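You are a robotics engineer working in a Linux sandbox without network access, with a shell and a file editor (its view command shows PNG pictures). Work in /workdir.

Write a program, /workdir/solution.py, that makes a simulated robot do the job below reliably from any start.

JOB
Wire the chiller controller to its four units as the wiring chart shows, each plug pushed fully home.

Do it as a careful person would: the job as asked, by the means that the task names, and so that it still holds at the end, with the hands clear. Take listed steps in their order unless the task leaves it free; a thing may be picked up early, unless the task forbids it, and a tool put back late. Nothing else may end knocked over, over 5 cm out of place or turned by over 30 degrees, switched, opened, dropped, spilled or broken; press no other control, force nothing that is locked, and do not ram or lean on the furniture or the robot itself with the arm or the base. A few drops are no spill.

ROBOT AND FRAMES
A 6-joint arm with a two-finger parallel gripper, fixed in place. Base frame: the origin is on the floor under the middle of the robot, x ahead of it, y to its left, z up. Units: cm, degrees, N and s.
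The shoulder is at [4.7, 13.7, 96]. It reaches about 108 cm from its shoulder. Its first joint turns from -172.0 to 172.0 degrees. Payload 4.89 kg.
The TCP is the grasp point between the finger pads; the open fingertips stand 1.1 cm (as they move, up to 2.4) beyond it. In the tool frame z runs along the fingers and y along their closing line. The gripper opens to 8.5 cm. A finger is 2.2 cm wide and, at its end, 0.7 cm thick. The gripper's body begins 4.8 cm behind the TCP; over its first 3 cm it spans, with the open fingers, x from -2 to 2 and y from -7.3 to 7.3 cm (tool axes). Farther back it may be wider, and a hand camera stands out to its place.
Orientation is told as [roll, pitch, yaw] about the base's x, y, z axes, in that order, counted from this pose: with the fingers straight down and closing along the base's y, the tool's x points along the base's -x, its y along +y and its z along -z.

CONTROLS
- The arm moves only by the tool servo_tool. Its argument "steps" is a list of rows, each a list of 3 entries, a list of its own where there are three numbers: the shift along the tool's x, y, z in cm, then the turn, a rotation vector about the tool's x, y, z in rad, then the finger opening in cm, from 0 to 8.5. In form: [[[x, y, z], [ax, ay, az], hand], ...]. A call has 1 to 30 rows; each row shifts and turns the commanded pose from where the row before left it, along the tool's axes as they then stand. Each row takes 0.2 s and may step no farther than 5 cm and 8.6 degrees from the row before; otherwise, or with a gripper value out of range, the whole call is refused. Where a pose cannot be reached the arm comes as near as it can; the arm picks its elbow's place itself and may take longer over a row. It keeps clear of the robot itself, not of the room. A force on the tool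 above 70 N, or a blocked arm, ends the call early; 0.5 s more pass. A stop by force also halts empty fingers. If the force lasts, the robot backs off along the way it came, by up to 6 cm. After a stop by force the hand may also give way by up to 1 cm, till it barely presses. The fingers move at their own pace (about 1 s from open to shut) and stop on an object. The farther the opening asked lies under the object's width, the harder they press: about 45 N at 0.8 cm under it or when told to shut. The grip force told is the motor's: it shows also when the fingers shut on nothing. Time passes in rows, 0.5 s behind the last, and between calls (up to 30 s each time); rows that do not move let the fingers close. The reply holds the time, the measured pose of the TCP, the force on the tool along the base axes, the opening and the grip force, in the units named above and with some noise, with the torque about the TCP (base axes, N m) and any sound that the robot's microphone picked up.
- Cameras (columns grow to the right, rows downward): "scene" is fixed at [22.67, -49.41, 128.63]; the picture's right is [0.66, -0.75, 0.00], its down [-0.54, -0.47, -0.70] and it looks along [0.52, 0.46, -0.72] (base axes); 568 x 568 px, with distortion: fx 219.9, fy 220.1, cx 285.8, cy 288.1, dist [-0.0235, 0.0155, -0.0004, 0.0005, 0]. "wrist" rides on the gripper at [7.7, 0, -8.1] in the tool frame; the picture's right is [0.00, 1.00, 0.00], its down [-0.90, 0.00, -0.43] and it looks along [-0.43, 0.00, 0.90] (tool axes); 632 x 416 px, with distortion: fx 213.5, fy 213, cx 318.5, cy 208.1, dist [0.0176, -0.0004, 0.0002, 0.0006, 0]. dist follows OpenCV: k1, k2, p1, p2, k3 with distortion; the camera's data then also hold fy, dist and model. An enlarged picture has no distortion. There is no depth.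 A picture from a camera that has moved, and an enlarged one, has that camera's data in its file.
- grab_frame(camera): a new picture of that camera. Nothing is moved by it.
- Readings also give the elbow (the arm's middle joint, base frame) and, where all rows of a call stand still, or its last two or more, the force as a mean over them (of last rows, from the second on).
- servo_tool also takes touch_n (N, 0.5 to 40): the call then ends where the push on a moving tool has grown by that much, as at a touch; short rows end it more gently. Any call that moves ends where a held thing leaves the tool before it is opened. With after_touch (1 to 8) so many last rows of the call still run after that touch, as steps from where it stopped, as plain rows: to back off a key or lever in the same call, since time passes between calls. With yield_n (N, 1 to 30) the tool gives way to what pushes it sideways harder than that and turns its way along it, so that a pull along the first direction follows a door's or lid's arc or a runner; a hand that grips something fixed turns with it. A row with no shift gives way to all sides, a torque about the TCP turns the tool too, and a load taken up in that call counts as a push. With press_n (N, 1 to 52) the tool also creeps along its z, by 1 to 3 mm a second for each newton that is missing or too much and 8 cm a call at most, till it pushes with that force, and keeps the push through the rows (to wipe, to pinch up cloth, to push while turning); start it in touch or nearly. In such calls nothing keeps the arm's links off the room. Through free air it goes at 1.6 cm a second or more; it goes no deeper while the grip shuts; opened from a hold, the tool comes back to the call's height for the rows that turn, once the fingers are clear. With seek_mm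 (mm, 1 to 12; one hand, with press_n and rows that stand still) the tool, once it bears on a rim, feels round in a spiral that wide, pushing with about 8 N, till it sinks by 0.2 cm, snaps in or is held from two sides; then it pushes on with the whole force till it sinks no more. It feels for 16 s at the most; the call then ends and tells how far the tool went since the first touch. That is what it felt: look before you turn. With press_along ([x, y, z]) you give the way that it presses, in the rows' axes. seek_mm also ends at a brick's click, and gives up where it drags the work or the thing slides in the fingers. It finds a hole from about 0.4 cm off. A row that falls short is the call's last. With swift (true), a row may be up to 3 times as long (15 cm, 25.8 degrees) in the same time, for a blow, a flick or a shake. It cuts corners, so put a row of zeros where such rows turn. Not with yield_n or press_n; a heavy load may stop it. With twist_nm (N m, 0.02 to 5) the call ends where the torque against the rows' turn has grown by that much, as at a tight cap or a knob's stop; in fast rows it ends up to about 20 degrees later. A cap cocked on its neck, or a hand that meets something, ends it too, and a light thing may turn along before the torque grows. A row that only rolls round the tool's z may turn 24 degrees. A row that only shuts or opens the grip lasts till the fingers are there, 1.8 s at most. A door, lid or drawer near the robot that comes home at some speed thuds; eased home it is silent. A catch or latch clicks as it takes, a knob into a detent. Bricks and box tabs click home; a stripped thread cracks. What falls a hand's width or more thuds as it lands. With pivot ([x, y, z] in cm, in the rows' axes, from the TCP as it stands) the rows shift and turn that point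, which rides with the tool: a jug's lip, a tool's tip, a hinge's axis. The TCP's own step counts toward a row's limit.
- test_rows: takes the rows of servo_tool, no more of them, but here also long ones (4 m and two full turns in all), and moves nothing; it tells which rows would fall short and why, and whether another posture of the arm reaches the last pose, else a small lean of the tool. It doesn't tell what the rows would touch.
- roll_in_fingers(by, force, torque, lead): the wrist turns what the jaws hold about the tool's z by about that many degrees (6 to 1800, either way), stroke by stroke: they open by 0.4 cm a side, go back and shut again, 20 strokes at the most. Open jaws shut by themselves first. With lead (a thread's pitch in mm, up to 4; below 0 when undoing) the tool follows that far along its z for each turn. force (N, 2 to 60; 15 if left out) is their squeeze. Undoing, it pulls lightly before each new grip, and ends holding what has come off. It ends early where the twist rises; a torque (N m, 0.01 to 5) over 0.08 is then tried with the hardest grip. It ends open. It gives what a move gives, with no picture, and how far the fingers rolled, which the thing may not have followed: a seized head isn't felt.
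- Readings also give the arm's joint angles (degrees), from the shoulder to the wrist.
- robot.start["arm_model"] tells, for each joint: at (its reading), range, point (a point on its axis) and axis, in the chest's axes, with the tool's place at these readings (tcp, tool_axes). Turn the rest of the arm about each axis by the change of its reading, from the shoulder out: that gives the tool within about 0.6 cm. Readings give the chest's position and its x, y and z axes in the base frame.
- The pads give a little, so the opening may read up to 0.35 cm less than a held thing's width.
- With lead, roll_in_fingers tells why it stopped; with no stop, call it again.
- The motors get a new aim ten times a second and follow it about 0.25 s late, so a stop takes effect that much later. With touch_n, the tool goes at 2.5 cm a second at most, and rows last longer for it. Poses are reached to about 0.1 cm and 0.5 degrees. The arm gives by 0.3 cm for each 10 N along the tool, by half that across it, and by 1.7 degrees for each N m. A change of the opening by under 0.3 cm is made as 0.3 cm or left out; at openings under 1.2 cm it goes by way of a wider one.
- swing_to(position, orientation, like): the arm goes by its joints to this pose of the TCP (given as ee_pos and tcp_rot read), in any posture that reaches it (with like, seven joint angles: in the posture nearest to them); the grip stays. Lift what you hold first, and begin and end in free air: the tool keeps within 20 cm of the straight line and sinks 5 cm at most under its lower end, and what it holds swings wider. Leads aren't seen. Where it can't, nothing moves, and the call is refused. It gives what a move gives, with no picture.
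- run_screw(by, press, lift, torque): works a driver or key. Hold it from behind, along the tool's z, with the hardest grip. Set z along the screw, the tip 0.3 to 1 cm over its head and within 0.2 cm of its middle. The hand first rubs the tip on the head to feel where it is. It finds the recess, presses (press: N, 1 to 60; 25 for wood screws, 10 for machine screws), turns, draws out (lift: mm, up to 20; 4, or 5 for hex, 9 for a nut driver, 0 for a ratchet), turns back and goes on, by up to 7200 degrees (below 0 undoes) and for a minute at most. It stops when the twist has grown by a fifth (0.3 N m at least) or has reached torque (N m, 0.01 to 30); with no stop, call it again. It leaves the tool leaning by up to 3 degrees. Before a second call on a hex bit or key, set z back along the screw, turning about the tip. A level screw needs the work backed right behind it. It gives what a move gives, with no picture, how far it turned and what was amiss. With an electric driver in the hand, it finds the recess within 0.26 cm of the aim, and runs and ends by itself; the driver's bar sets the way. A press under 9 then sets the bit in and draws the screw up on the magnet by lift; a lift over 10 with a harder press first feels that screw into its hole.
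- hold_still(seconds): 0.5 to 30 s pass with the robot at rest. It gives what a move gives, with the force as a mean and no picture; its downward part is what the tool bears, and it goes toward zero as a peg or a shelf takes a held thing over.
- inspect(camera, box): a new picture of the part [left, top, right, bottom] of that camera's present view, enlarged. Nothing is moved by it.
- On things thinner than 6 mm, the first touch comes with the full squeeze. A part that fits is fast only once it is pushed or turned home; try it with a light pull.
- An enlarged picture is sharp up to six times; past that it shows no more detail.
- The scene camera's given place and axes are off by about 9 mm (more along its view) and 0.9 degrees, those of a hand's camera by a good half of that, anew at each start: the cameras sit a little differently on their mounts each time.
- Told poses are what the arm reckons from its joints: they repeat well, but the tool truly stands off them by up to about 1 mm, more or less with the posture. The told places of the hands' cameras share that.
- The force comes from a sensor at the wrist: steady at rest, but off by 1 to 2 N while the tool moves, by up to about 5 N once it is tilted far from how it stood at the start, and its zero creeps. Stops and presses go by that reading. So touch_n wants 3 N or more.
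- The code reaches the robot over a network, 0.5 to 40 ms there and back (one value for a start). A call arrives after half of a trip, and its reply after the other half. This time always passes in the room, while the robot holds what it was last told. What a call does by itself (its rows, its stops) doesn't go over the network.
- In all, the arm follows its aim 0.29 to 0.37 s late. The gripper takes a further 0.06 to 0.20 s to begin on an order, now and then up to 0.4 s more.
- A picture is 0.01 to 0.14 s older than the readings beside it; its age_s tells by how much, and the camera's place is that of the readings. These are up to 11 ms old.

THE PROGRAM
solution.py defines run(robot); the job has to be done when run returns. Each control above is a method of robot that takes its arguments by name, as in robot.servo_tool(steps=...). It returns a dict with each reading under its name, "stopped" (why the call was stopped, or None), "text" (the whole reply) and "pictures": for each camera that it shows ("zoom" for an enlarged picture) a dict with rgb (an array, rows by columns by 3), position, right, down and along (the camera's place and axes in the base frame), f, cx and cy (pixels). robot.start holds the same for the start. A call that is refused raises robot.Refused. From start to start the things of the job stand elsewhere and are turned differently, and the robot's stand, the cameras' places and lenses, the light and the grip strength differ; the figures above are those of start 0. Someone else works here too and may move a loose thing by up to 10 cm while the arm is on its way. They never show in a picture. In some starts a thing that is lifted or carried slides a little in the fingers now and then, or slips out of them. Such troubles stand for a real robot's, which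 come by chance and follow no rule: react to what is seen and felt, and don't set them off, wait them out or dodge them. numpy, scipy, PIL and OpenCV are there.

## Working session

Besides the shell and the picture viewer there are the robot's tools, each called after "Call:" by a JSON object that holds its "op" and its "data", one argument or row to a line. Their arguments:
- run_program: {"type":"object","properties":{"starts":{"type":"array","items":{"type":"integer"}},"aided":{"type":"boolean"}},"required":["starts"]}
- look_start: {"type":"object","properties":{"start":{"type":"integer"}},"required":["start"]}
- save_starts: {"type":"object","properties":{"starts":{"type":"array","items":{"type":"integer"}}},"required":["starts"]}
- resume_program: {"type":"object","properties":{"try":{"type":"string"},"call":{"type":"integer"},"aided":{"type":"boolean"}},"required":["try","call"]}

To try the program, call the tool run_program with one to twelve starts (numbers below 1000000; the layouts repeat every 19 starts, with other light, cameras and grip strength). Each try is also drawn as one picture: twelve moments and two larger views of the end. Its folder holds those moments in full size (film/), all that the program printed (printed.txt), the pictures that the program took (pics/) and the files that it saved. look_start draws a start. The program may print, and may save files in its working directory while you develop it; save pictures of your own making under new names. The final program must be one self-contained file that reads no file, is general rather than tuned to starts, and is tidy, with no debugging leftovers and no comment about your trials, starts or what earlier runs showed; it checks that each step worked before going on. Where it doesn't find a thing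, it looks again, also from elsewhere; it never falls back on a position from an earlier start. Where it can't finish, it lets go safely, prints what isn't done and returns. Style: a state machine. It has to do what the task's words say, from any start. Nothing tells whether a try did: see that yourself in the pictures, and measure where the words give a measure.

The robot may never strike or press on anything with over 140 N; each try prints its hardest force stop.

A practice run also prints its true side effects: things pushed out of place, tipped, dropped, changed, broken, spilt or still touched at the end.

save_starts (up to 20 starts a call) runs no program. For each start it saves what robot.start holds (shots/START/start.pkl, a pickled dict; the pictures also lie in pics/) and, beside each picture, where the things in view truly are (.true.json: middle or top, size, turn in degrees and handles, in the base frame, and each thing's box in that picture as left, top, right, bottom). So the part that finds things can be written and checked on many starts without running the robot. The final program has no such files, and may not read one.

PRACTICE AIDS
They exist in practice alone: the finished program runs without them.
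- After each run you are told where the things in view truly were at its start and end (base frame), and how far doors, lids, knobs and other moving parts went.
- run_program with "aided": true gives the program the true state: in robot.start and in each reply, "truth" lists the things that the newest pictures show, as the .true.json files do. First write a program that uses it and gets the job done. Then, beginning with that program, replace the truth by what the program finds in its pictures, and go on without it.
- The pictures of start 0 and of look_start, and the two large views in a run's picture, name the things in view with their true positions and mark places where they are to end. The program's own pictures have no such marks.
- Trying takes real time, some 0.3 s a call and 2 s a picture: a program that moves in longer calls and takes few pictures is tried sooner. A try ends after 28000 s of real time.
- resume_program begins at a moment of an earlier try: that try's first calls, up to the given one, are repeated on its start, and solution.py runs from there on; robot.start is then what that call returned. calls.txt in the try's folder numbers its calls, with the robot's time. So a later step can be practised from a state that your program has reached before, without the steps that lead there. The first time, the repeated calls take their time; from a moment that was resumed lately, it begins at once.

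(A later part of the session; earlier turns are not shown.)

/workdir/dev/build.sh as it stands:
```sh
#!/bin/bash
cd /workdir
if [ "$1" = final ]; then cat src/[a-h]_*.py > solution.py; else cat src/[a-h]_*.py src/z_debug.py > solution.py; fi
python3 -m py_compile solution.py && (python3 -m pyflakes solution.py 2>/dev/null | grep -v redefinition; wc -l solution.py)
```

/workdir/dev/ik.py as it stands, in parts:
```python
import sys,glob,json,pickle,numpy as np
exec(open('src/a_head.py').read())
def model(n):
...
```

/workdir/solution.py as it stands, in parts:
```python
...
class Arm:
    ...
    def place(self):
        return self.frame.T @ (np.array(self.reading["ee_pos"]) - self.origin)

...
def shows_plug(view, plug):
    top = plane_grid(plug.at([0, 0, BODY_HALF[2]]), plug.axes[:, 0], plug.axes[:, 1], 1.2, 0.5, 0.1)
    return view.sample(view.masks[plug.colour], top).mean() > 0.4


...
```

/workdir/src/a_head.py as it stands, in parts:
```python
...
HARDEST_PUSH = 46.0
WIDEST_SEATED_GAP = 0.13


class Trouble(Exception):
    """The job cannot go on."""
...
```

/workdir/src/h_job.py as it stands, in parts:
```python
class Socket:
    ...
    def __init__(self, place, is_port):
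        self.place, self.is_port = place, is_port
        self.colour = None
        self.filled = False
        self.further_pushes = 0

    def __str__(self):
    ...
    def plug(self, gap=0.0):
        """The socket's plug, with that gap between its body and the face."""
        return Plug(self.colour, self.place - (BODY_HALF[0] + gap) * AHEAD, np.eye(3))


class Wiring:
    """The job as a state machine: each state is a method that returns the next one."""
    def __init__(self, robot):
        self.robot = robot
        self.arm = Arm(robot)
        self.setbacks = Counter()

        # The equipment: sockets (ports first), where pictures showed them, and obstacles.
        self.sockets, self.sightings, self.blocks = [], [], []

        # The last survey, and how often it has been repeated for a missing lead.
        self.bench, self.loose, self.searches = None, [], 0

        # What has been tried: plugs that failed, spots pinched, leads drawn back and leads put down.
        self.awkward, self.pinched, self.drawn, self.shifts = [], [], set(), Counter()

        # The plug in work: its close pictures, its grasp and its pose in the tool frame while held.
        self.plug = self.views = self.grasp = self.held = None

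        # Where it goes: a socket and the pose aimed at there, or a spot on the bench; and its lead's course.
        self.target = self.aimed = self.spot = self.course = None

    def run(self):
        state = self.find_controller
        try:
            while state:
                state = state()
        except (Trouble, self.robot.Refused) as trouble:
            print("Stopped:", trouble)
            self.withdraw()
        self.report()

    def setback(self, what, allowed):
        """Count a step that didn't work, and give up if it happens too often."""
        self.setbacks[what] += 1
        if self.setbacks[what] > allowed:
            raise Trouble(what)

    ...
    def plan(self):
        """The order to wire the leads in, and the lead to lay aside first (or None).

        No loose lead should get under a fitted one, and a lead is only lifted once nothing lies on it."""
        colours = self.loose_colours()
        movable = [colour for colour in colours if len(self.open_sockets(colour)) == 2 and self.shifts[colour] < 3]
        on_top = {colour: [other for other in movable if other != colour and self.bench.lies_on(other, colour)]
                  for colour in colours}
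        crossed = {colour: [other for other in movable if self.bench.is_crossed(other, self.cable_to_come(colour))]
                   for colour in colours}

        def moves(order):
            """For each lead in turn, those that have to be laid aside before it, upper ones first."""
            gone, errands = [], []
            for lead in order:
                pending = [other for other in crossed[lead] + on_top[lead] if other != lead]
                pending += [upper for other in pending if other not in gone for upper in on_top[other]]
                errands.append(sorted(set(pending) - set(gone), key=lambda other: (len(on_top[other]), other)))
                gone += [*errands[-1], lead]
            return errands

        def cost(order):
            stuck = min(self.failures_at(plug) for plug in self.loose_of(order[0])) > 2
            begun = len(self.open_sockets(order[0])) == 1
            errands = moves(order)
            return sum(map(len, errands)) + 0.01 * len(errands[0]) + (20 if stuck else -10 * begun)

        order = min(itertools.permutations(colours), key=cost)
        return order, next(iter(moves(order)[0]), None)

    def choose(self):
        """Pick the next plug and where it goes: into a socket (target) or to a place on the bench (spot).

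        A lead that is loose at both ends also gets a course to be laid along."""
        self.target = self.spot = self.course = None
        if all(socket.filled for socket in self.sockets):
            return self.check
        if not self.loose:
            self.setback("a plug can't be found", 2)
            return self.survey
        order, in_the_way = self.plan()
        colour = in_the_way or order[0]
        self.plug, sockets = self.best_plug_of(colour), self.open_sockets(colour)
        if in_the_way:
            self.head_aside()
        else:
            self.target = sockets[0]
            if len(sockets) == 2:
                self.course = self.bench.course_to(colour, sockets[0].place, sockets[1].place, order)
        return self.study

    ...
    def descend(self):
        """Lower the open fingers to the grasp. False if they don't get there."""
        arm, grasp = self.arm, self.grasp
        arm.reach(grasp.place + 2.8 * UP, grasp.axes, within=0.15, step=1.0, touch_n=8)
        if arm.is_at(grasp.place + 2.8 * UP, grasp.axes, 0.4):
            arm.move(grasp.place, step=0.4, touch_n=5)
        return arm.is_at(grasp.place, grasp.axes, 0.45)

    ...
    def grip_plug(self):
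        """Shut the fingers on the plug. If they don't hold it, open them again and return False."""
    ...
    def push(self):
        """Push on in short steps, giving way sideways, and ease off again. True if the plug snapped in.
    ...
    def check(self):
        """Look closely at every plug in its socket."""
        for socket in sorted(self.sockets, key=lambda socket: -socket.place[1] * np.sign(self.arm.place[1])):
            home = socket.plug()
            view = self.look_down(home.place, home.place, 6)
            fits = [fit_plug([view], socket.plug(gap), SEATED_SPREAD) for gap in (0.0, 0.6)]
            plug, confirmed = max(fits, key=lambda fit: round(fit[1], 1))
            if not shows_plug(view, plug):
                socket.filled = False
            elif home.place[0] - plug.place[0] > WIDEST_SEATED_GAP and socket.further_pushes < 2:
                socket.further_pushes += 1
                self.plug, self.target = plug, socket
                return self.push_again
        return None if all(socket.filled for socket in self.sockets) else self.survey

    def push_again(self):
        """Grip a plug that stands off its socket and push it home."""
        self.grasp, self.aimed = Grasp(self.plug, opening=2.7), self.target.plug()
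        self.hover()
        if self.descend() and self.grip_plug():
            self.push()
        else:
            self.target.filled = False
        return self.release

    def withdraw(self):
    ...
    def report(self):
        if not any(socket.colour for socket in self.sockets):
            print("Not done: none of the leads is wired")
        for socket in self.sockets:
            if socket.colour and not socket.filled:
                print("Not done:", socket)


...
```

Call:
{"op": "run_program", "data": {
  "starts": [138,139,140,141,142,143],
  "aided": true
}}

```text
start 138: the program ran to its end; ended at 132 s after 72 calls; force stops 0; side effects: none; picture: runs/022_start138/film.png
truly, at the start (base frame, cm): red lead middle [29.2, -44.0, 74.3]; red plug middle [38.7, -53.1, 74.8], turned -147.0 degrees; red plug middle [33.6, -56.3, 74.8], turned -147.0 degrees; blue lead middle [36.0, -34.6, 74.3]; blue plug middle [48.8, -37.3, 74.8], turned -115.0 degrees; blue plug middle [46.3, -42.7, 74.8], turned -115.0 degrees; yellow lead middle [64.3, -17.8, 74.3]; yellow plug middle [77.4, -18.5, 74.8], turned -106.0 degrees; yellow plug middle [75.7, -24.3, 74.8], turned -106.0 degrees; green lead middle [52.4, -20.5, 74.3]; green plug middle [64.3, -25.8, 74.8], turned -127.0 degrees; green plug middle [60.7, -30.5, 74.8], turned -127.0 degrees
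truly, at the end (base frame, cm): red lead middle [29.2, -44.0, 74.3]; red plug middle [38.7, -53.1, 74.8], turned -147.0 degrees; red plug middle [33.6, -56.3, 74.8], turned -147.0 degrees; blue lead middle [44.0, -30.7, 74.7]; blue plug middle [52.5, -38.4, 74.8], turned -151.0 degrees; blue plug middle [54.4, -38.7, 76.5], turned -120.0 degrees; yellow lead middle [64.3, -17.8, 74.3]; yellow plug middle [77.4, -18.5, 74.8], turned -106.0 degrees; yellow plug middle [75.7, -24.3, 74.8], turned -106.0 degrees; green lead middle [52.4, -20.5, 74.3]; green plug middle [64.3, -25.8, 74.8], turned -127.0 degrees; green plug middle [60.7, -30.5, 74.8], turned -127.0 degrees; wiring chart middle [70.0, -64.1, 87.3], turned -134.0 degrees
Stopped: forced in lay_out
Not done: the yellow lead's plug at the controller
Not done: the blue lead's plug at the controller
Not done: the green lead's plug at the controller
Not done: the red lead's plug at the controller
Not done: the blue lead's plug at its unit
Not done: the red lead's plug at its unit
Not done: the yellow lead's plug at its unit
Not done: the green lead's plug at its unit
CHECK 
PUSH 
SUMMARY filled 0 {} cpu 4
end [-7.58 -3.02 17.95] 2.81 None

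start 139: the program ran to its end; ended at 371 s after 133 calls; force stops 0; side effects: none; picture: runs/022_start139/film.png
truly, at the start (base frame, cm): red lead middle [33.7, -53.1, 74.3]; red plug middle [43.0, -62.4, 74.8], turned -148.0 degrees; red plug middle [37.8, -65.5, 74.8], turned -148.0 degrees; blue lead middle [46.3, -44.6, 74.3]; blue plug middle [57.3, -51.7, 74.8], turned -136.0 degrees; blue plug middle [53.0, -55.9, 74.8], turned -136.0 degrees; yellow lead middle [64.2, -22.1, 74.5]; yellow plug middle [77.1, -23.8, 74.8], turned -111.0 degrees; yellow plug middle [75.3, -29.4, 74.9], turned -113.0 degrees; green lead middle [69.4, -25.0, 74.3]; green plug middle [74.4, -37.1, 74.8], turned -172.0 degrees; green plug middle [68.4, -37.9, 74.8], turned -170.0 degrees
truly, at the end (base frame, cm): red lead middle [59.0, -32.7, 74.4]; red plug middle [57.9, -46.7, 74.8], turned -180.0 degrees; red plug middle [73.0, -32.3, 74.8], turned -88.0 degrees; blue lead middle [46.3, -44.6, 74.3]; blue plug middle [57.3, -51.7, 74.8], turned -136.0 degrees; blue plug middle [53.0, -55.9, 74.8], turned -136.0 degrees; green lead middle [63.7, -17.8, 74.3]; wiring chart middle [81.1, -71.2, 87.3], turned -135.0 degrees
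Stopped: forced in push_home
Not done: the yellow lead's plug at the controller
Not done: the blue lead's plug at the controller
Not done: the green lead's plug at the controller
Not done: the red lead's plug at the controller
Not done: the blue lead's plug at its unit
Not done: the red lead's plug at its unit
Not done: the yellow lead's plug at its unit
Not done: the green lead's plug at its unit
CHECK 
PUSH 
SUMMARY filled 0 {} cpu 8
end [-9.85 -5.89 18.05] 2.75 None

start 140: the program ran to its end; ended at 93 s after 69 calls; force stops 0; side effects: none; picture: runs/022_start140/film.png
truly, at the start (base frame, cm): red lead middle [34.6, -38.0, 74.3]; red plug middle [46.0, -44.5, 74.8], turned -133.0 degrees; red plug middle [41.9, -48.9, 74.8], turned -133.0 degrees; blue lead middle [55.9, -24.5, 74.4]; blue plug middle [64.2, -34.2, 74.8], turned -159.0 degrees; blue plug middle [58.6, -36.3, 74.8], turned -159.0 degrees; yellow lead middle [75.9, 0.1, 74.3]; yellow plug middle [88.0, -4.9, 74.8], turned -126.0 degrees; yellow plug middle [84.5, -9.8, 74.8], turned -126.0 degrees; green lead middle [49.0, -18.2, 74.3]; green plug middle [61.8, -20.6, 74.8], turned -114.0 degrees; green plug middle [59.4, -26.1, 74.8], turned -114.0 degrees
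truly, at the end (base frame, cm): red lead middle [34.6, -38.0, 74.3]; red plug middle [46.0, -44.5, 74.8], turned -133.0 degrees; red plug middle [41.9, -48.9, 74.8], turned -133.0 degrees; blue lead middle [55.9, -24.5, 74.4]; blue plug middle [64.2, -34.2, 74.8], turned -159.0 degrees; blue plug middle [58.6, -36.3, 74.8], turned -159.0 degrees; yellow lead middle [75.6, 0.0, 74.3]; yellow plug middle [87.1, -5.6, 74.8], turned -126.0 degrees; yellow plug middle [84.5, -9.8, 74.8], turned -126.0 degrees; green lead middle [49.0, -18.2, 74.3]; green plug middle [61.8, -20.6, 74.8], turned -114.0 degrees; green plug middle [59.4, -26.1, 74.8], turned -114.0 degrees; scrap tray middle [112.5, 15.5, 75.5], turned -135.0 degrees; cracked impeller middle [122.8, -6.8, 75.4], turned -135.0 degrees; new impeller middle [100.7, 29.4, 75.4], turned -135.0 degrees
Stopped: forced in hoist
Not done: the yellow lead's plug at the controller
Not done: the blue lead's plug at the controller
Not done: the green lead's plug at the controller
Not done: the red lead's plug at the controller
Not done: the blue lead's plug at its unit
Not done: the red lead's plug at its unit
Not done: the yellow lead's plug at its unit
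Not done: the green lead's plug at its unit
CHECK 
PUSH 
SUMMARY filled 0 {} cpu 4
end [-7.97 33.44 18.02] 2.8 None

start 141: the program ran to its end; ended at 349 s after 131 calls; force stops 0; side effects: none; picture: runs/022_start141/film.png
truly, at the start (base frame, cm): red lead middle [31.7, -44.6, 74.3]; red plug middle [43.6, -50.2, 74.8], turned -129.0 degrees; red plug middle [39.8, -54.9, 74.8], turned -129.0 degrees; blue lead middle [53.5, -29.9, 74.3]; blue plug middle [63.4, -38.4, 74.8], turned -144.0 degrees; blue plug middle [58.6, -41.9, 74.8], turned -144.0 degrees; yellow lead middle [68.7, -11.7, 74.3]; yellow plug middle [77.6, -21.3, 74.8], turned -150.0 degrees; yellow plug middle [72.4, -24.3, 74.8], turned -150.0 degrees; green lead middle [64.4, -30.0, 74.3]; green plug middle [75.6, -36.6, 74.8], turned -134.0 degrees; green plug middle [71.4, -40.9, 74.8], turned -134.0 degrees
truly, at the end (base frame, cm): red lead middle [31.7, -44.6, 74.3]; red plug middle [43.6, -50.2, 74.8], turned -129.0 degrees; red plug middle [39.8, -54.9, 74.8], turned -129.0 degrees; blue lead middle [81.4, -7.7, 75.5]; blue plug middle [83.6, -20.0, 74.8], turned 170.0 degrees; blue plug middle [95.1, -10.6, 74.8], turned -104.0 degrees; yellow lead middle [62.2, -28.1, 74.6]; yellow plug middle [64.4, -40.3, 74.8], turned -178.0 degrees; yellow plug middle [73.5, -33.9, 74.8], turned -115.0 degrees; green lead middle [47.6, -37.6, 75.7]; green plug middle [50.8, -55.1, 74.8], turned 28.0 degrees; green plug middle [59.5, -24.6, 74.8], turned 101.0 degrees; wiring chart middle [85.0, -65.0, 87.3], turned -141.0 degrees
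Stopped: forced in aim
Not done: the yellow lead's plug at the controller
Not done: the blue lead's plug at the controller
Not done: the green lead's plug at the controller
Not done: the red lead's plug at the controller
Not done: the blue lead's plug at its unit
Not done: the red lead's plug at its unit
Not done: the yellow lead's plug at its unit
Not done: the green lead's plug at its unit
CHECK 
PUSH 
SUMMARY filled 0 {} cpu 8
end [-7.63  9.21 18.06] 2.79 None

start 142: the program ran to its end; ended at 470 s after 161 calls; force stops 0; side effects: none; picture: runs/022_start142/film.png
truly, at the start (base frame, cm): red lead middle [30.5, -47.0, 74.3]; red plug middle [42.8, -51.4, 74.8], turned -123.0 degrees; red plug middle [39.6, -56.5, 74.8], turned -123.0 degrees; blue lead middle [48.7, -23.3, 74.3]; blue plug middle [58.8, -31.6, 74.8], turned -143.0 degrees; blue plug middle [54.0, -35.2, 74.8], turned -143.0 degrees; yellow lead middle [79.8, -13.1, 74.3]; yellow plug middle [85.9, -24.7, 74.8], turned -166.0 degrees; yellow plug middle [80.0, -26.2, 74.8], turned -166.0 degrees; green lead middle [69.3, -20.9, 74.3]; green plug middle [76.5, -31.8, 74.8], turned -160.0 degrees; green plug middle [70.9, -33.9, 74.8], turned -160.0 degrees
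truly, at the end (base frame, cm): red lead middle [55.0, -28.1, 74.3]; red plug middle [71.9, -26.0, 74.8], turned -99.0 degrees; red plug middle [57.0, -43.4, 74.8], turned -145.0 degrees; blue lead middle [85.7, 4.1, 74.4]; blue plug middle [87.7, -7.6, 74.8], turned -173.0 degrees; blue plug middle [98.1, -1.3, 74.8], turned -113.0 degrees; yellow lead middle [75.2, -2.9, 76.1]; yellow plug middle [84.6, -12.2, 74.8], turned 105.0 degrees; yellow plug middle [88.5, 0.1, 74.9], turned 9.0 degrees; green lead middle [52.0, -20.5, 74.6]; green plug middle [46.7, -39.7, 74.8], turned -11.0 degrees; green plug middle [69.1, -10.3, 74.8], turned 110.0 degrees; wiring chart middle [81.9, -58.6, 87.3], turned -140.0 degrees
Stopped: forced in push_home
Not done: the yellow lead's plug at the controller
Not done: the blue lead's plug at the controller
Not done: the green lead's plug at the controller
Not done: the red lead's plug at the controller
Not done: the blue lead's plug at its unit
Not done: the red lead's plug at its unit
Not done: the yellow lead's plug at its unit
Not done: the green lead's plug at its unit
CHECK 
PUSH 
SUMMARY filled 0 {} cpu 10
end [-7.6 -9.3 18. ] 2.81 None

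start 143: the program ran to its end; ended at 374 s after 134 calls; force stops 0; side effects: none; picture: runs/022_start143/film.png
truly, at the start (base frame, cm): red lead middle [45.0, -34.0, 74.3]; red plug middle [53.8, -43.7, 74.8], turned -150.0 degrees; red plug middle [48.6, -46.6, 74.8], turned -152.0 degrees; blue lead middle [50.7, -27.7, 74.4]; blue plug middle [64.1, -29.1, 74.8], turned -109.0 degrees; blue plug middle [61.4, -34.4, 74.8], turned -106.0 degrees; yellow lead middle [63.3, 1.8, 74.3]; yellow plug middle [72.5, -7.4, 74.8], turned -148.0 degrees; yellow plug middle [67.4, -10.6, 74.8], turned -148.0 degrees; green lead middle [66.0, -12.9, 74.3]; green plug middle [77.0, -20.8, 74.8], turned -163.0 degrees; green plug middle [71.3, -22.5, 74.8], turned -163.0 degrees
truly, at the end (base frame, cm): red lead middle [52.5, -22.5, 74.3]; red plug middle [68.3, -22.6, 74.8], turned -107.0 degrees; red plug middle [56.7, -36.3, 74.8], turned -137.0 degrees; blue lead middle [77.7, 3.8, 74.3]; blue plug middle [92.3, -0.2, 74.8], turned -116.0 degrees; blue plug middle [81.1, -9.2, 74.8], turned -141.0 degrees; yellow lead middle [63.3, 1.8, 74.3]; yellow plug middle [72.5, -7.4, 74.8], turned -148.0 degrees; yellow plug middle [67.4, -10.6, 74.8], turned -148.0 degrees; green lead middle [32.9, -45.7, 74.4]; green plug middle [34.9, -58.1, 74.8], turned 151.0 degrees; green plug middle [44.2, -48.0, 74.8], turned -117.0 degrees; wiring chart middle [86.1, -46.5, 87.3], turned -134.0 degrees
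Stopped: forced in push_home
Not done: the yellow lead's plug at the controller
Not done: the blue lead's plug at the controller
Not done: the green lead's plug at the controller
Not done: the red lead's plug at the controller
Not done: the blue lead's plug at its unit
Not done: the red lead's plug at its unit
Not done: the yellow lead's plug at its unit
Not done: the green lead's plug at its unit
CHECK 
PUSH 
SUMMARY filled 0 {} cpu 9
end [-7.69 -9.57 18.13] 2.81 None
```

```bash
cd /workdir && python3 - <<'EOF'
p='src/h_job.py'; s=open(p).read()
def rep(a,b):
    global s
    assert s.count(a)==1,(a,s.count(a))
    s=s.replace(a,b)
rep("""        self.filled = False
        self.further_pushes = 0
""","""        self.filled = self.stands_off = False
        self.further_pushes = 0
""")
rep("""        except (Trouble, self.robot.Refused) as trouble:
""","""        except (Trouble, self.robot.Refused, ValueError, cv2.error) as trouble:
""")
rep("""            return self.check
        if not self.loose:
""","""            return self.check
        self.setback("the wiring takes too many moves", 100)
        if not self.loose:
""")
rep("""            if not shows_plug(view, plug):
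                socket.filled = False
            elif home.place[0] - plug.place[0] > WIDEST_SEATED_GAP and socket.further_pushes < 2:
                socket.further_pushes += 1
""","""            socket.filled = shows_plug(view, plug)
            socket.stands_off = home.place[0] - plug.place[0] > WIDEST_SEATED_GAP
            if socket.filled and socket.stands_off and socket.further_pushes < 2:
                socket.further_pushes += 1
""")
rep("""        if self.descend() and self.grip_plug():
            self.push()
        else:
            self.target.filled = False
        return self.release
""","""        if self.descend():
            self.target.filled = self.grip_plug()
        if self.held:
            self.push()
        return self.release
""")
rep("""            if socket.colour and not socket.filled:
                print("Not done:", socket)
""","""            if socket.colour and (socket.stands_off or not socket.filled):
                print("Not done:", socket, "isn't fully home" if socket.filled else "isn't in")
""")
rep('''        """Count a step that didn't work, and give up if it happens too often."""''',
    '''        """Count something that happened, and give up if it happens too often."""''')
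open(p,'w').write(s)
EOF
grep -n "def setback" -A6 src/h_job.py; dev/build.sh; awk 'length>120' src/[a-h]_*.py
cat > dev/inject_d.py <<'EOF'


_check = Wiring.check; _c = Counter()
def check(self):
    global WIDEST_SEATED_GAP
    _c['n'] += 1
    WIDEST_SEATED_GAP = -0.5 if _c['n'] <= 3 else 0.13
    return _check(self)
Wiring.check = check
EOF
cat dev/inject_d.py >> solution.py && python3 -m py_compile solution.py
```

```text
53:    def setback(self, what, allowed):
54-        """Count something that happened, and give up if it happens too often."""
55-        self.setbacks[what] += 1
56-        if self.setbacks[what] > allowed:
57-            raise Trouble(what)
58-
59-    def travel(self, place, axes):
1705 solution.py
```

Call:
{"op": "run_program", "data": {
  "starts": [144,145,146,147,148,149],
  "aided": true
}}

```text
start 144: the program ran to its end; ended at 1336 s after 600 calls; force stops 0; side effects: none; picture: runs/023_start144/film.png
truly, at the start (base frame, cm): red lead middle [41.2, -31.4, 74.3]; red plug middle [52.5, -38.0, 74.8], turned -134.0 degrees; red plug middle [48.3, -42.4, 74.8], turned -134.0 degrees; blue lead middle [56.5, -11.2, 74.3]; blue plug middle [63.8, -22.1, 74.8], turned -160.0 degrees; blue plug middle [58.2, -24.2, 74.8], turned -160.0 degrees; yellow lead middle [68.6, 3.6, 74.3]; yellow plug middle [80.7, -1.4, 74.8], turned -126.0 degrees; yellow plug middle [77.2, -6.3, 74.8], turned -126.0 degrees; green lead middle [66.1, -6.4, 74.3]; green plug middle [74.9, -16.1, 74.8], turned -151.0 degrees; green plug middle [69.7, -19.0, 74.8], turned -151.0 degrees
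truly, at the end (base frame, cm): red lead middle [65.2, -14.2, 76.1]; red plug middle [62.5, -30.8, 77.0], turned -136.0 degrees; red plug middle [79.9, -13.4, 77.0], turned 10.0 degrees; blue lead middle [70.5, -8.4, 76.2]; blue plug middle [68.7, -24.6, 77.0], turned -165.0 degrees; blue plug middle [88.3, -4.9, 77.0], turned 45.0 degrees; yellow lead middle [55.2, -22.2, 75.5]; yellow plug middle [71.8, -21.5, 77.0], turned -134.0 degrees; yellow plug middle [54.4, -38.8, 77.0], turned -136.0 degrees; green lead middle [48.2, -30.2, 75.6]; green plug middle [65.6, -27.7, 77.0], turned -111.0 degrees; green plug middle [45.9, -47.3, 76.9], turned -135.0 degrees
CHECK 0.08/1.0 0.06/1.0 0.03/0.9 -0.00/0.9 0.04/0.8 0.03/1.0 0.02/0.7 0.03/0.8 0.00/1.0 0.03/1.0 0.05/1.0
PUSH 21 24 26 17 24 20 20 10
SUMMARY filled 8 {'the wiring takes too many moves': 13, "the fingers don't get to a plug": 2, "the plugs can't be laid clear": 1} cpu 39

start 145: the program ran to its end; ended at 1432 s after 617 calls; force stops 0; side effects: none; picture: runs/023_start145/film.png
truly, at the start (base frame, cm): red lead middle [34.8, -34.9, 74.3]; red plug middle [47.9, -34.0, 74.8], turned -99.0 degrees; red plug middle [47.0, -39.9, 74.8], turned -99.0 degrees; blue lead middle [55.9, -16.1, 74.3]; blue plug middle [64.0, -26.4, 74.8], turned -155.0 degrees; blue plug middle [58.5, -28.9, 74.8], turned -155.0 degrees; yellow lead middle [72.7, 4.0, 74.3]; yellow plug middle [81.6, -5.7, 74.8], turned -151.0 degrees; yellow plug middle [76.4, -8.6, 74.8], turned -151.0 degrees; green lead middle [68.6, -11.5, 74.3]; green plug middle [78.1, -20.5, 74.8], turned -147.0 degrees; green plug middle [73.0, -23.8, 74.8], turned -147.0 degrees
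truly, at the end (base frame, cm): red lead middle [66.6, -18.2, 75.0]; red plug middle [83.4, -17.0, 77.0], turned -134.0 degrees; red plug middle [66.0, -34.3, 77.0], turned -135.0 degrees; blue lead middle [75.0, -11.1, 76.2]; blue plug middle [72.3, -28.1, 77.0], turned -135.0 degrees; blue plug middle [91.9, -8.5, 76.9], turned 46.0 degrees; yellow lead middle [59.2, -26.3, 76.9]; yellow plug middle [75.4, -25.0, 77.0], turned 45.0 degrees; yellow plug middle [58.0, -42.4, 77.0], turned 31.0 degrees; green lead middle [51.8, -34.2, 75.5]; green plug middle [49.5, -50.9, 76.9], turned 45.0 degrees; green plug middle [69.1, -31.2, 77.0], turned -135.0 degrees; wiring chart middle [90.1, -45.5, 87.3], turned -142.0 degrees; cracked impeller middle [126.3, -3.2, 75.4], turned -135.0 degrees; scrap tray middle [116.0, 19.0, 75.5], turned -135.0 degrees
CHECK 0.01/1.0 -0.02/1.0 -0.01/1.0 -0.02/1.0 -0.01/0.7 -0.02/1.0 -0.00/1.0 -0.01/0.7 0.01/1.0 -0.03/1.0 -0.02/1.0
PUSH 14 16 14 16 17 21 16 22
SUMMARY filled 8 {'the wiring takes too many moves': 13} cpu 39

start 146: the program ran to its end; ended at 1300 s after 556 calls; force stops 0; side effects: none; picture: runs/023_start146/film.png
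truly, at the start (base frame, cm): red lead middle [53.5, -32.6, 74.3]; red plug middle [62.3, -42.3, 74.8], turned -151.0 degrees; red plug middle [57.0, -45.2, 74.8], turned -151.0 degrees; blue lead middle [61.1, -21.4, 74.3]; blue plug middle [73.6, -25.3, 74.8], turned -121.0 degrees; blue plug middle [70.6, -30.5, 74.8], turned -121.0 degrees; yellow lead middle [77.1, -1.4, 74.4]; yellow plug middle [88.0, -6.9, 74.8], turned -128.0 degrees; yellow plug middle [85.8, -12.0, 74.8], turned -132.0 degrees; green lead middle [73.0, -3.3, 74.4]; green plug middle [80.2, -14.6, 74.8], turned -168.0 degrees; green plug middle [74.1, -16.0, 74.8], turned -152.0 degrees
truly, at the end (base frame, cm): red lead middle [75.3, -19.7, 75.5]; red plug middle [73.1, -34.3, 77.0], turned 178.0 degrees; red plug middle [90.5, -17.0, 77.0], turned -134.0 degrees; blue lead middle [81.7, -10.8, 75.3]; blue plug middle [98.9, -8.5, 76.9], turned -135.0 degrees; blue plug middle [79.3, -28.1, 77.0], turned -136.0 degrees; yellow lead middle [65.9, -27.4, 75.7]; yellow plug middle [65.0, -42.4, 77.0], turned 118.0 degrees; yellow plug middle [82.4, -25.0, 77.0], turned -134.0 degrees; green lead middle [59.7, -34.6, 75.9]; green plug middle [76.2, -31.2, 77.0], turned 46.0 degrees; green plug middle [56.5, -50.9, 76.9], turned -43.0 degrees; wiring chart middle [97.0, -44.6, 87.3], turned -128.0 degrees
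CHECK -0.02/0.7 -0.06/1.0 -0.05/0.9 -0.07/1.0 -0.03/1.0 -0.03/1.0 -0.04/1.0 -0.05/1.0 -0.04/0.7 -0.04/1.0 -0.06/0.9
PUSH 23 18 20 23 12 13 10 16
SUMMARY filled 8 {'the wiring takes too many moves': 11, "the plugs can't be laid clear": 1} cpu 38

start 147: the program ran to its end; ended at 1435 s after 587 calls; force stops 0; side effects: none; picture: runs/023_start147/film.png
truly, at the start (base frame, cm): red lead middle [39.4, -39.5, 74.3]; red plug middle [46.5, -50.5, 74.8], turned -161.0 degrees; red plug middle [40.8, -52.5, 74.8], turned -161.0 degrees; blue lead middle [56.5, -26.3, 74.3]; blue plug middle [62.6, -37.8, 74.8], turned -165.0 degrees; blue plug middle [56.8, -39.4, 74.8], turned -165.0 degrees; yellow lead middle [65.9, -18.9, 74.6]; yellow plug middle [78.2, -19.6, 74.8], turned -106.0 degrees; yellow plug middle [78.1, -25.1, 74.8], turned -114.0 degrees; green lead middle [64.4, -22.1, 74.6]; green plug middle [74.2, -30.7, 74.8], turned -150.0 degrees; green plug middle [69.1, -34.2, 74.8], turned -139.0 degrees
truly, at the end (base frame, cm): red lead middle [64.7, -29.9, 75.7]; red plug middle [62.5, -44.9, 77.0], turned -135.0 degrees; red plug middle [79.9, -27.6, 77.0], turned -135.0 degrees; blue lead middle [71.1, -21.5, 75.2]; blue plug middle [88.4, -19.1, 77.0], turned -135.0 degrees; blue plug middle [68.7, -38.7, 77.0], turned -136.0 degrees; yellow lead middle [55.3, -36.4, 75.1]; yellow plug middle [71.8, -35.6, 77.0], turned -135.0 degrees; yellow plug middle [54.4, -53.0, 77.0], turned -135.0 degrees; green lead middle [48.6, -45.1, 76.3]; green plug middle [65.6, -41.8, 77.0], turned 45.0 degrees; green plug middle [45.9, -61.5, 77.0], turned -46.0 degrees; cracked impeller middle [122.8, -13.8, 75.4], turned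 -135.0 degrees; wiring chart middle [82.2, -60.4, 87.3], turned -130.0 degrees; scrap tray middle [112.5, 8.4, 75.5], turned -135.0 degrees
CHECK 0.05/1.0 -0.02/0.7 0.01/1.0 -0.07/0.9 0.01/1.0 0.03/1.0 -0.01/1.0 -0.06/1.0 -0.03/1.0 0.03/1.0 0.02/1.0
PUSH 13 15 10 23 20 22 18 16
SUMMARY filled 8 {'the wiring takes too many moves': 12} cpu 40

start 148: the program ran to its end; ended at 1623 s after 645 calls; force stops 0; side effects: none; picture: runs/023_start148/film.png
truly, at the start (base frame, cm): red lead middle [38.3, -43.3, 74.3]; red plug middle [45.4, -54.3, 74.8], turned -161.0 degrees; red plug middle [39.7, -56.3, 74.8], turned -161.0 degrees; blue lead middle [44.0, -35.2, 74.4]; blue plug middle [55.1, -41.7, 74.9], turned -135.0 degrees; blue plug middle [51.2, -46.3, 74.8], turned -134.0 degrees; yellow lead middle [71.9, -5.2, 74.3]; yellow plug middle [79.5, -15.8, 74.8], turned -157.0 degrees; yellow plug middle [74.0, -18.1, 74.8], turned -157.0 degrees; green lead middle [52.4, -32.3, 74.5]; green plug middle [65.3, -35.4, 74.8], turned -116.0 degrees; green plug middle [62.2, -40.5, 74.8], turned -118.0 degrees
truly, at the end (base frame, cm): red lead middle [59.7, -31.9, 75.3]; red plug middle [76.3, -31.1, 77.0], turned -134.0 degrees; red plug middle [58.9, -48.5, 77.0], turned -135.0 degrees; blue lead middle [67.6, -25.0, 75.2]; blue plug middle [84.8, -22.6, 77.0], turned -135.0 degrees; blue plug middle [65.2, -42.3, 77.0], turned -135.0 degrees; yellow lead middle [51.7, -39.9, 75.4]; yellow plug middle [68.3, -39.2, 77.0], turned -134.0 degrees; yellow plug middle [50.9, -56.5, 77.0], turned -135.0 degrees; green lead middle [44.7, -47.8, 75.8]; green plug middle [62.0, -45.4, 77.0], turned 46.0 degrees; wiring chart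 middle [81.6, -59.5, 87.3], turned -132.0 degrees; cracked impeller middle [119.2, -17.4, 75.4], turned -135.0 degrees; scrap tray middle [109.0, 4.9, 75.5], turned -135.0 degrees
CHECK 0.04/1.0 0.06/1.0 0.01/1.0 0.04/1.0 -0.00/1.0 -0.01/1.0 0.01/1.0 0.02/1.0 0.05/1.0 0.05/1.0 0.02/1.0
PUSH 23 17 13 21 11 23 20 14
SUMMARY filled 8 {'the wiring takes too many moves': 14} cpu 41

start 149: the program ran to its end; ended at 1188 s after 538 calls; force stops 0; side effects: none; picture: runs/023_start149/film.png
truly, at the start (base frame, cm): red lead middle [36.5, -42.3, 74.3]; red plug middle [49.6, -43.5, 74.8], turned -109.0 degrees; red plug middle [47.7, -49.2, 74.8], turned -109.0 degrees; blue lead middle [51.0, -21.7, 74.3]; blue plug middle [64.1, -21.7, 74.8], turned -103.0 degrees; blue plug middle [62.7, -27.6, 74.8], turned -103.0 degrees; yellow lead middle [77.7, 4.1, 74.3]; yellow plug middle [84.6, -7.1, 74.8], turned -162.0 degrees; yellow plug middle [78.9, -9.0, 74.8], turned -162.0 degrees; green lead middle [70.6, -5.0, 74.3]; green plug middle [77.0, -16.4, 74.8], turned -164.0 degrees; green plug middle [71.3, -18.1, 74.8], turned -164.0 degrees
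truly, at the end (base frame, cm): red lead middle [68.4, -19.4, 75.3]; red plug middle [66.0, -34.3, 77.0], turned -136.0 degrees; red plug middle [83.4, -17.0, 77.0], turned -135.0 degrees; blue lead middle [74.5, -10.9, 75.4]; blue plug middle [91.9, -8.5, 77.0], turned -135.0 degrees; blue plug middle [72.3, -28.1, 77.0], turned -135.0 degrees; yellow lead middle [58.8, -25.8, 75.3]; yellow plug middle [75.3, -25.0, 77.0], turned -134.0 degrees; yellow plug middle [58.0, -42.4, 77.0], turned -135.0 degrees; green lead middle [52.1, -34.3, 76.1]; green plug middle [49.5, -50.9, 77.0], turned 139.0 degrees; green plug middle [69.1, -31.2, 77.0], turned -134.0 degrees
CHECK -0.02/0.8 -0.03/1.0 -0.05/0.9 -0.04/1.0 0.00/1.0 -0.01/1.0 0.00/1.0 0.01/1.0 -0.02/1.0 0.02/1.0 -0.05/0.9
PUSH 26 20 13 15 19 21 13 27
SUMMARY filled 8 {'the wiring takes too many moves': 10} cpu 34
```

```bash
cd /workdir && python3 - <<'EOF'
p='src/h_job.py'; s=open(p).read()
def rep(a,b):
    global s
    assert s.count(a)==1,(a,s.count(a))
    s=s.replace(a,b)
rep('''        """Count something that happened, and give up if it happens too often."""''',
    '''        """Count a step that didn't work, and give up if it happens too often."""''')
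rep("""        self.setback("the wiring takes too many moves", 100)
""","""        self.moves += 1
        if self.moves > MOST_MOVES:
            raise Trouble("the wiring takes too many moves")
""")
rep("""        self.setbacks = Counter()
""","""        self.setbacks, self.moves = Counter(), 0
""")
rep("        def moves(order):","        def errands_for(order):")
rep("            errands = moves(order)","            errands = errands_for(order)")
rep("next(iter(moves(order)[0]), None)","next(iter(errands_for(order)[0]), None)")
open(p,'w').write(s)
p='src/a_head.py'; s=open(p).read()
rep("WIDEST_SEATED_GAP = 0.13\n","WIDEST_SEATED_GAP = 0.13\nMOST_MOVES = 100\n")
open(p,'w').write(s)
EOF
dev/build.sh final; awk 'length>120' solution.py; grep -n -i -E "truth|open\(|pickle|debug|trial|start [0-9]|print\(|TODO" solution.py
python3 - <<'EOF'
import ast,re
src=open('/workdir/solution.py').read(); t=ast.parse(src)
names=[n.name for n in ast.walk(t) if isinstance(n,(ast.FunctionDef,ast.ClassDef))]+[x.id for n in t.body if isinstance(n,ast.Assign) for tg in n.targets for x in ast.walk(tg) if isinstance(x,ast.Name)]
print('unused:',[n for n in set(names) if len(re.findall(r'\b'+n+r'\b',src))<2])
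import builtins, symtable
def undefined(tab, glob):
    out=set()
    for s in tab.get_symbols():
        if s.is_global() and s.is_referenced() and s.get_name() not in glob and not hasattr(builtins,s.get_name()): out.add(s.get_name())
    for c in tab.get_children(): out|=undefined(c,glob)
    return out
tab=symtable.symtable(src,'s','exec'); glob={s.get_name() for s in tab.get_symbols() if s.is_assigned() or s.is_imported() or s.is_namespace()}
print('undefined:',undefined(tab,glob))
EOF
cp solution.py dev/final_candidate_1.py; sed -n '/    def choose/,/return self.study/p;/    def check/,$p' solution.py
```

```text
1617 solution.py
1026:            print("Stopped:", trouble)
1610:            print("Not done: none of the leads is wired")
1613:                print("Not done:", socket, "isn't fully home" if socket.filled else "isn't in")
unused: ['__str__']
undefined: set()
    def choose(self):
        """Pick the next plug and where it goes: into a socket (target) or to a place on the bench (spot).

        A lead that is loose at both ends also gets a course to be laid along."""
        self.target = self.spot = self.course = None
        if all(socket.filled for socket in self.sockets):
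            return self.check
        self.moves += 1
        if self.moves > MOST_MOVES:
            raise Trouble("the wiring takes too many moves")
        if not self.loose:
            self.setback("a plug can't be found", 2)
            return self.survey
        order, in_the_way = self.plan()
        colour = in_the_way or order[0]
        self.plug, sockets = self.best_plug_of(colour), self.open_sockets(colour)
        if in_the_way:
            self.head_aside()
        else:
            self.target = sockets[0]
            if len(sockets) == 2:
                self.course = self.bench.course_to(colour, sockets[0].place, sockets[1].place, order)
        return self.study
    def check(self):
        """Look closely at every plug in its socket."""
        for socket in sorted(self.sockets, key=lambda socket: -socket.place[1] * np.sign(self.arm.place[1])):
            home = socket.plug()
            view = self.look_down(home.place, home.place, 6)
            fits = [fit_plug([view], socket.plug(gap), SEATED_SPREAD) for gap in (0.0, 0.6)]
            plug, confirmed = max(fits, key=lambda fit: round(fit[1], 1))
            socket.filled = shows_plug(view, plug)
            socket.stands_off = home.place[0] - plug.place[0] > WIDEST_SEATED_GAP
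            if socket.filled and socket.stands_off and socket.further_pushes < 2:
                socket.further_pushes += 1
                self.plug, self.target = plug, socket
                return self.push_again
        return None if all(socket.filled for socket in self.sockets) else self.survey

    def push_again(self):
        """Grip a plug that stands off its socket and push it home."""
        self.grasp, self.aimed = Grasp(self.plug, opening=2.7), self.target.plug()
        self.hover()
        if self.descend():
            self.target.filled = self.grip_plug()
        if self.held:
            self.push()
        return self.release

    def withdraw(self):
        """Put down what is in the hand, and take the hand clear."""
        with suppress(self.robot.Refused):
            if self.held:
                self.give_up_plug()
                self.lay_down()
        if self.held:
            self.let_go(self.grasp.opening)
        if self.blocks:
            self.lift_hand()

    def report(self):
        if not any(socket.colour for socket in self.sockets):
            print("Not done: none of the leads is wired")
        for socket in self.sockets:
            if socket.colour and (socket.stands_off or not socket.filled):
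                print("Not done:", socket, "isn't fully home" if socket.filled else "isn't in")


def run(robot):
    Wiring(robot).run()
```

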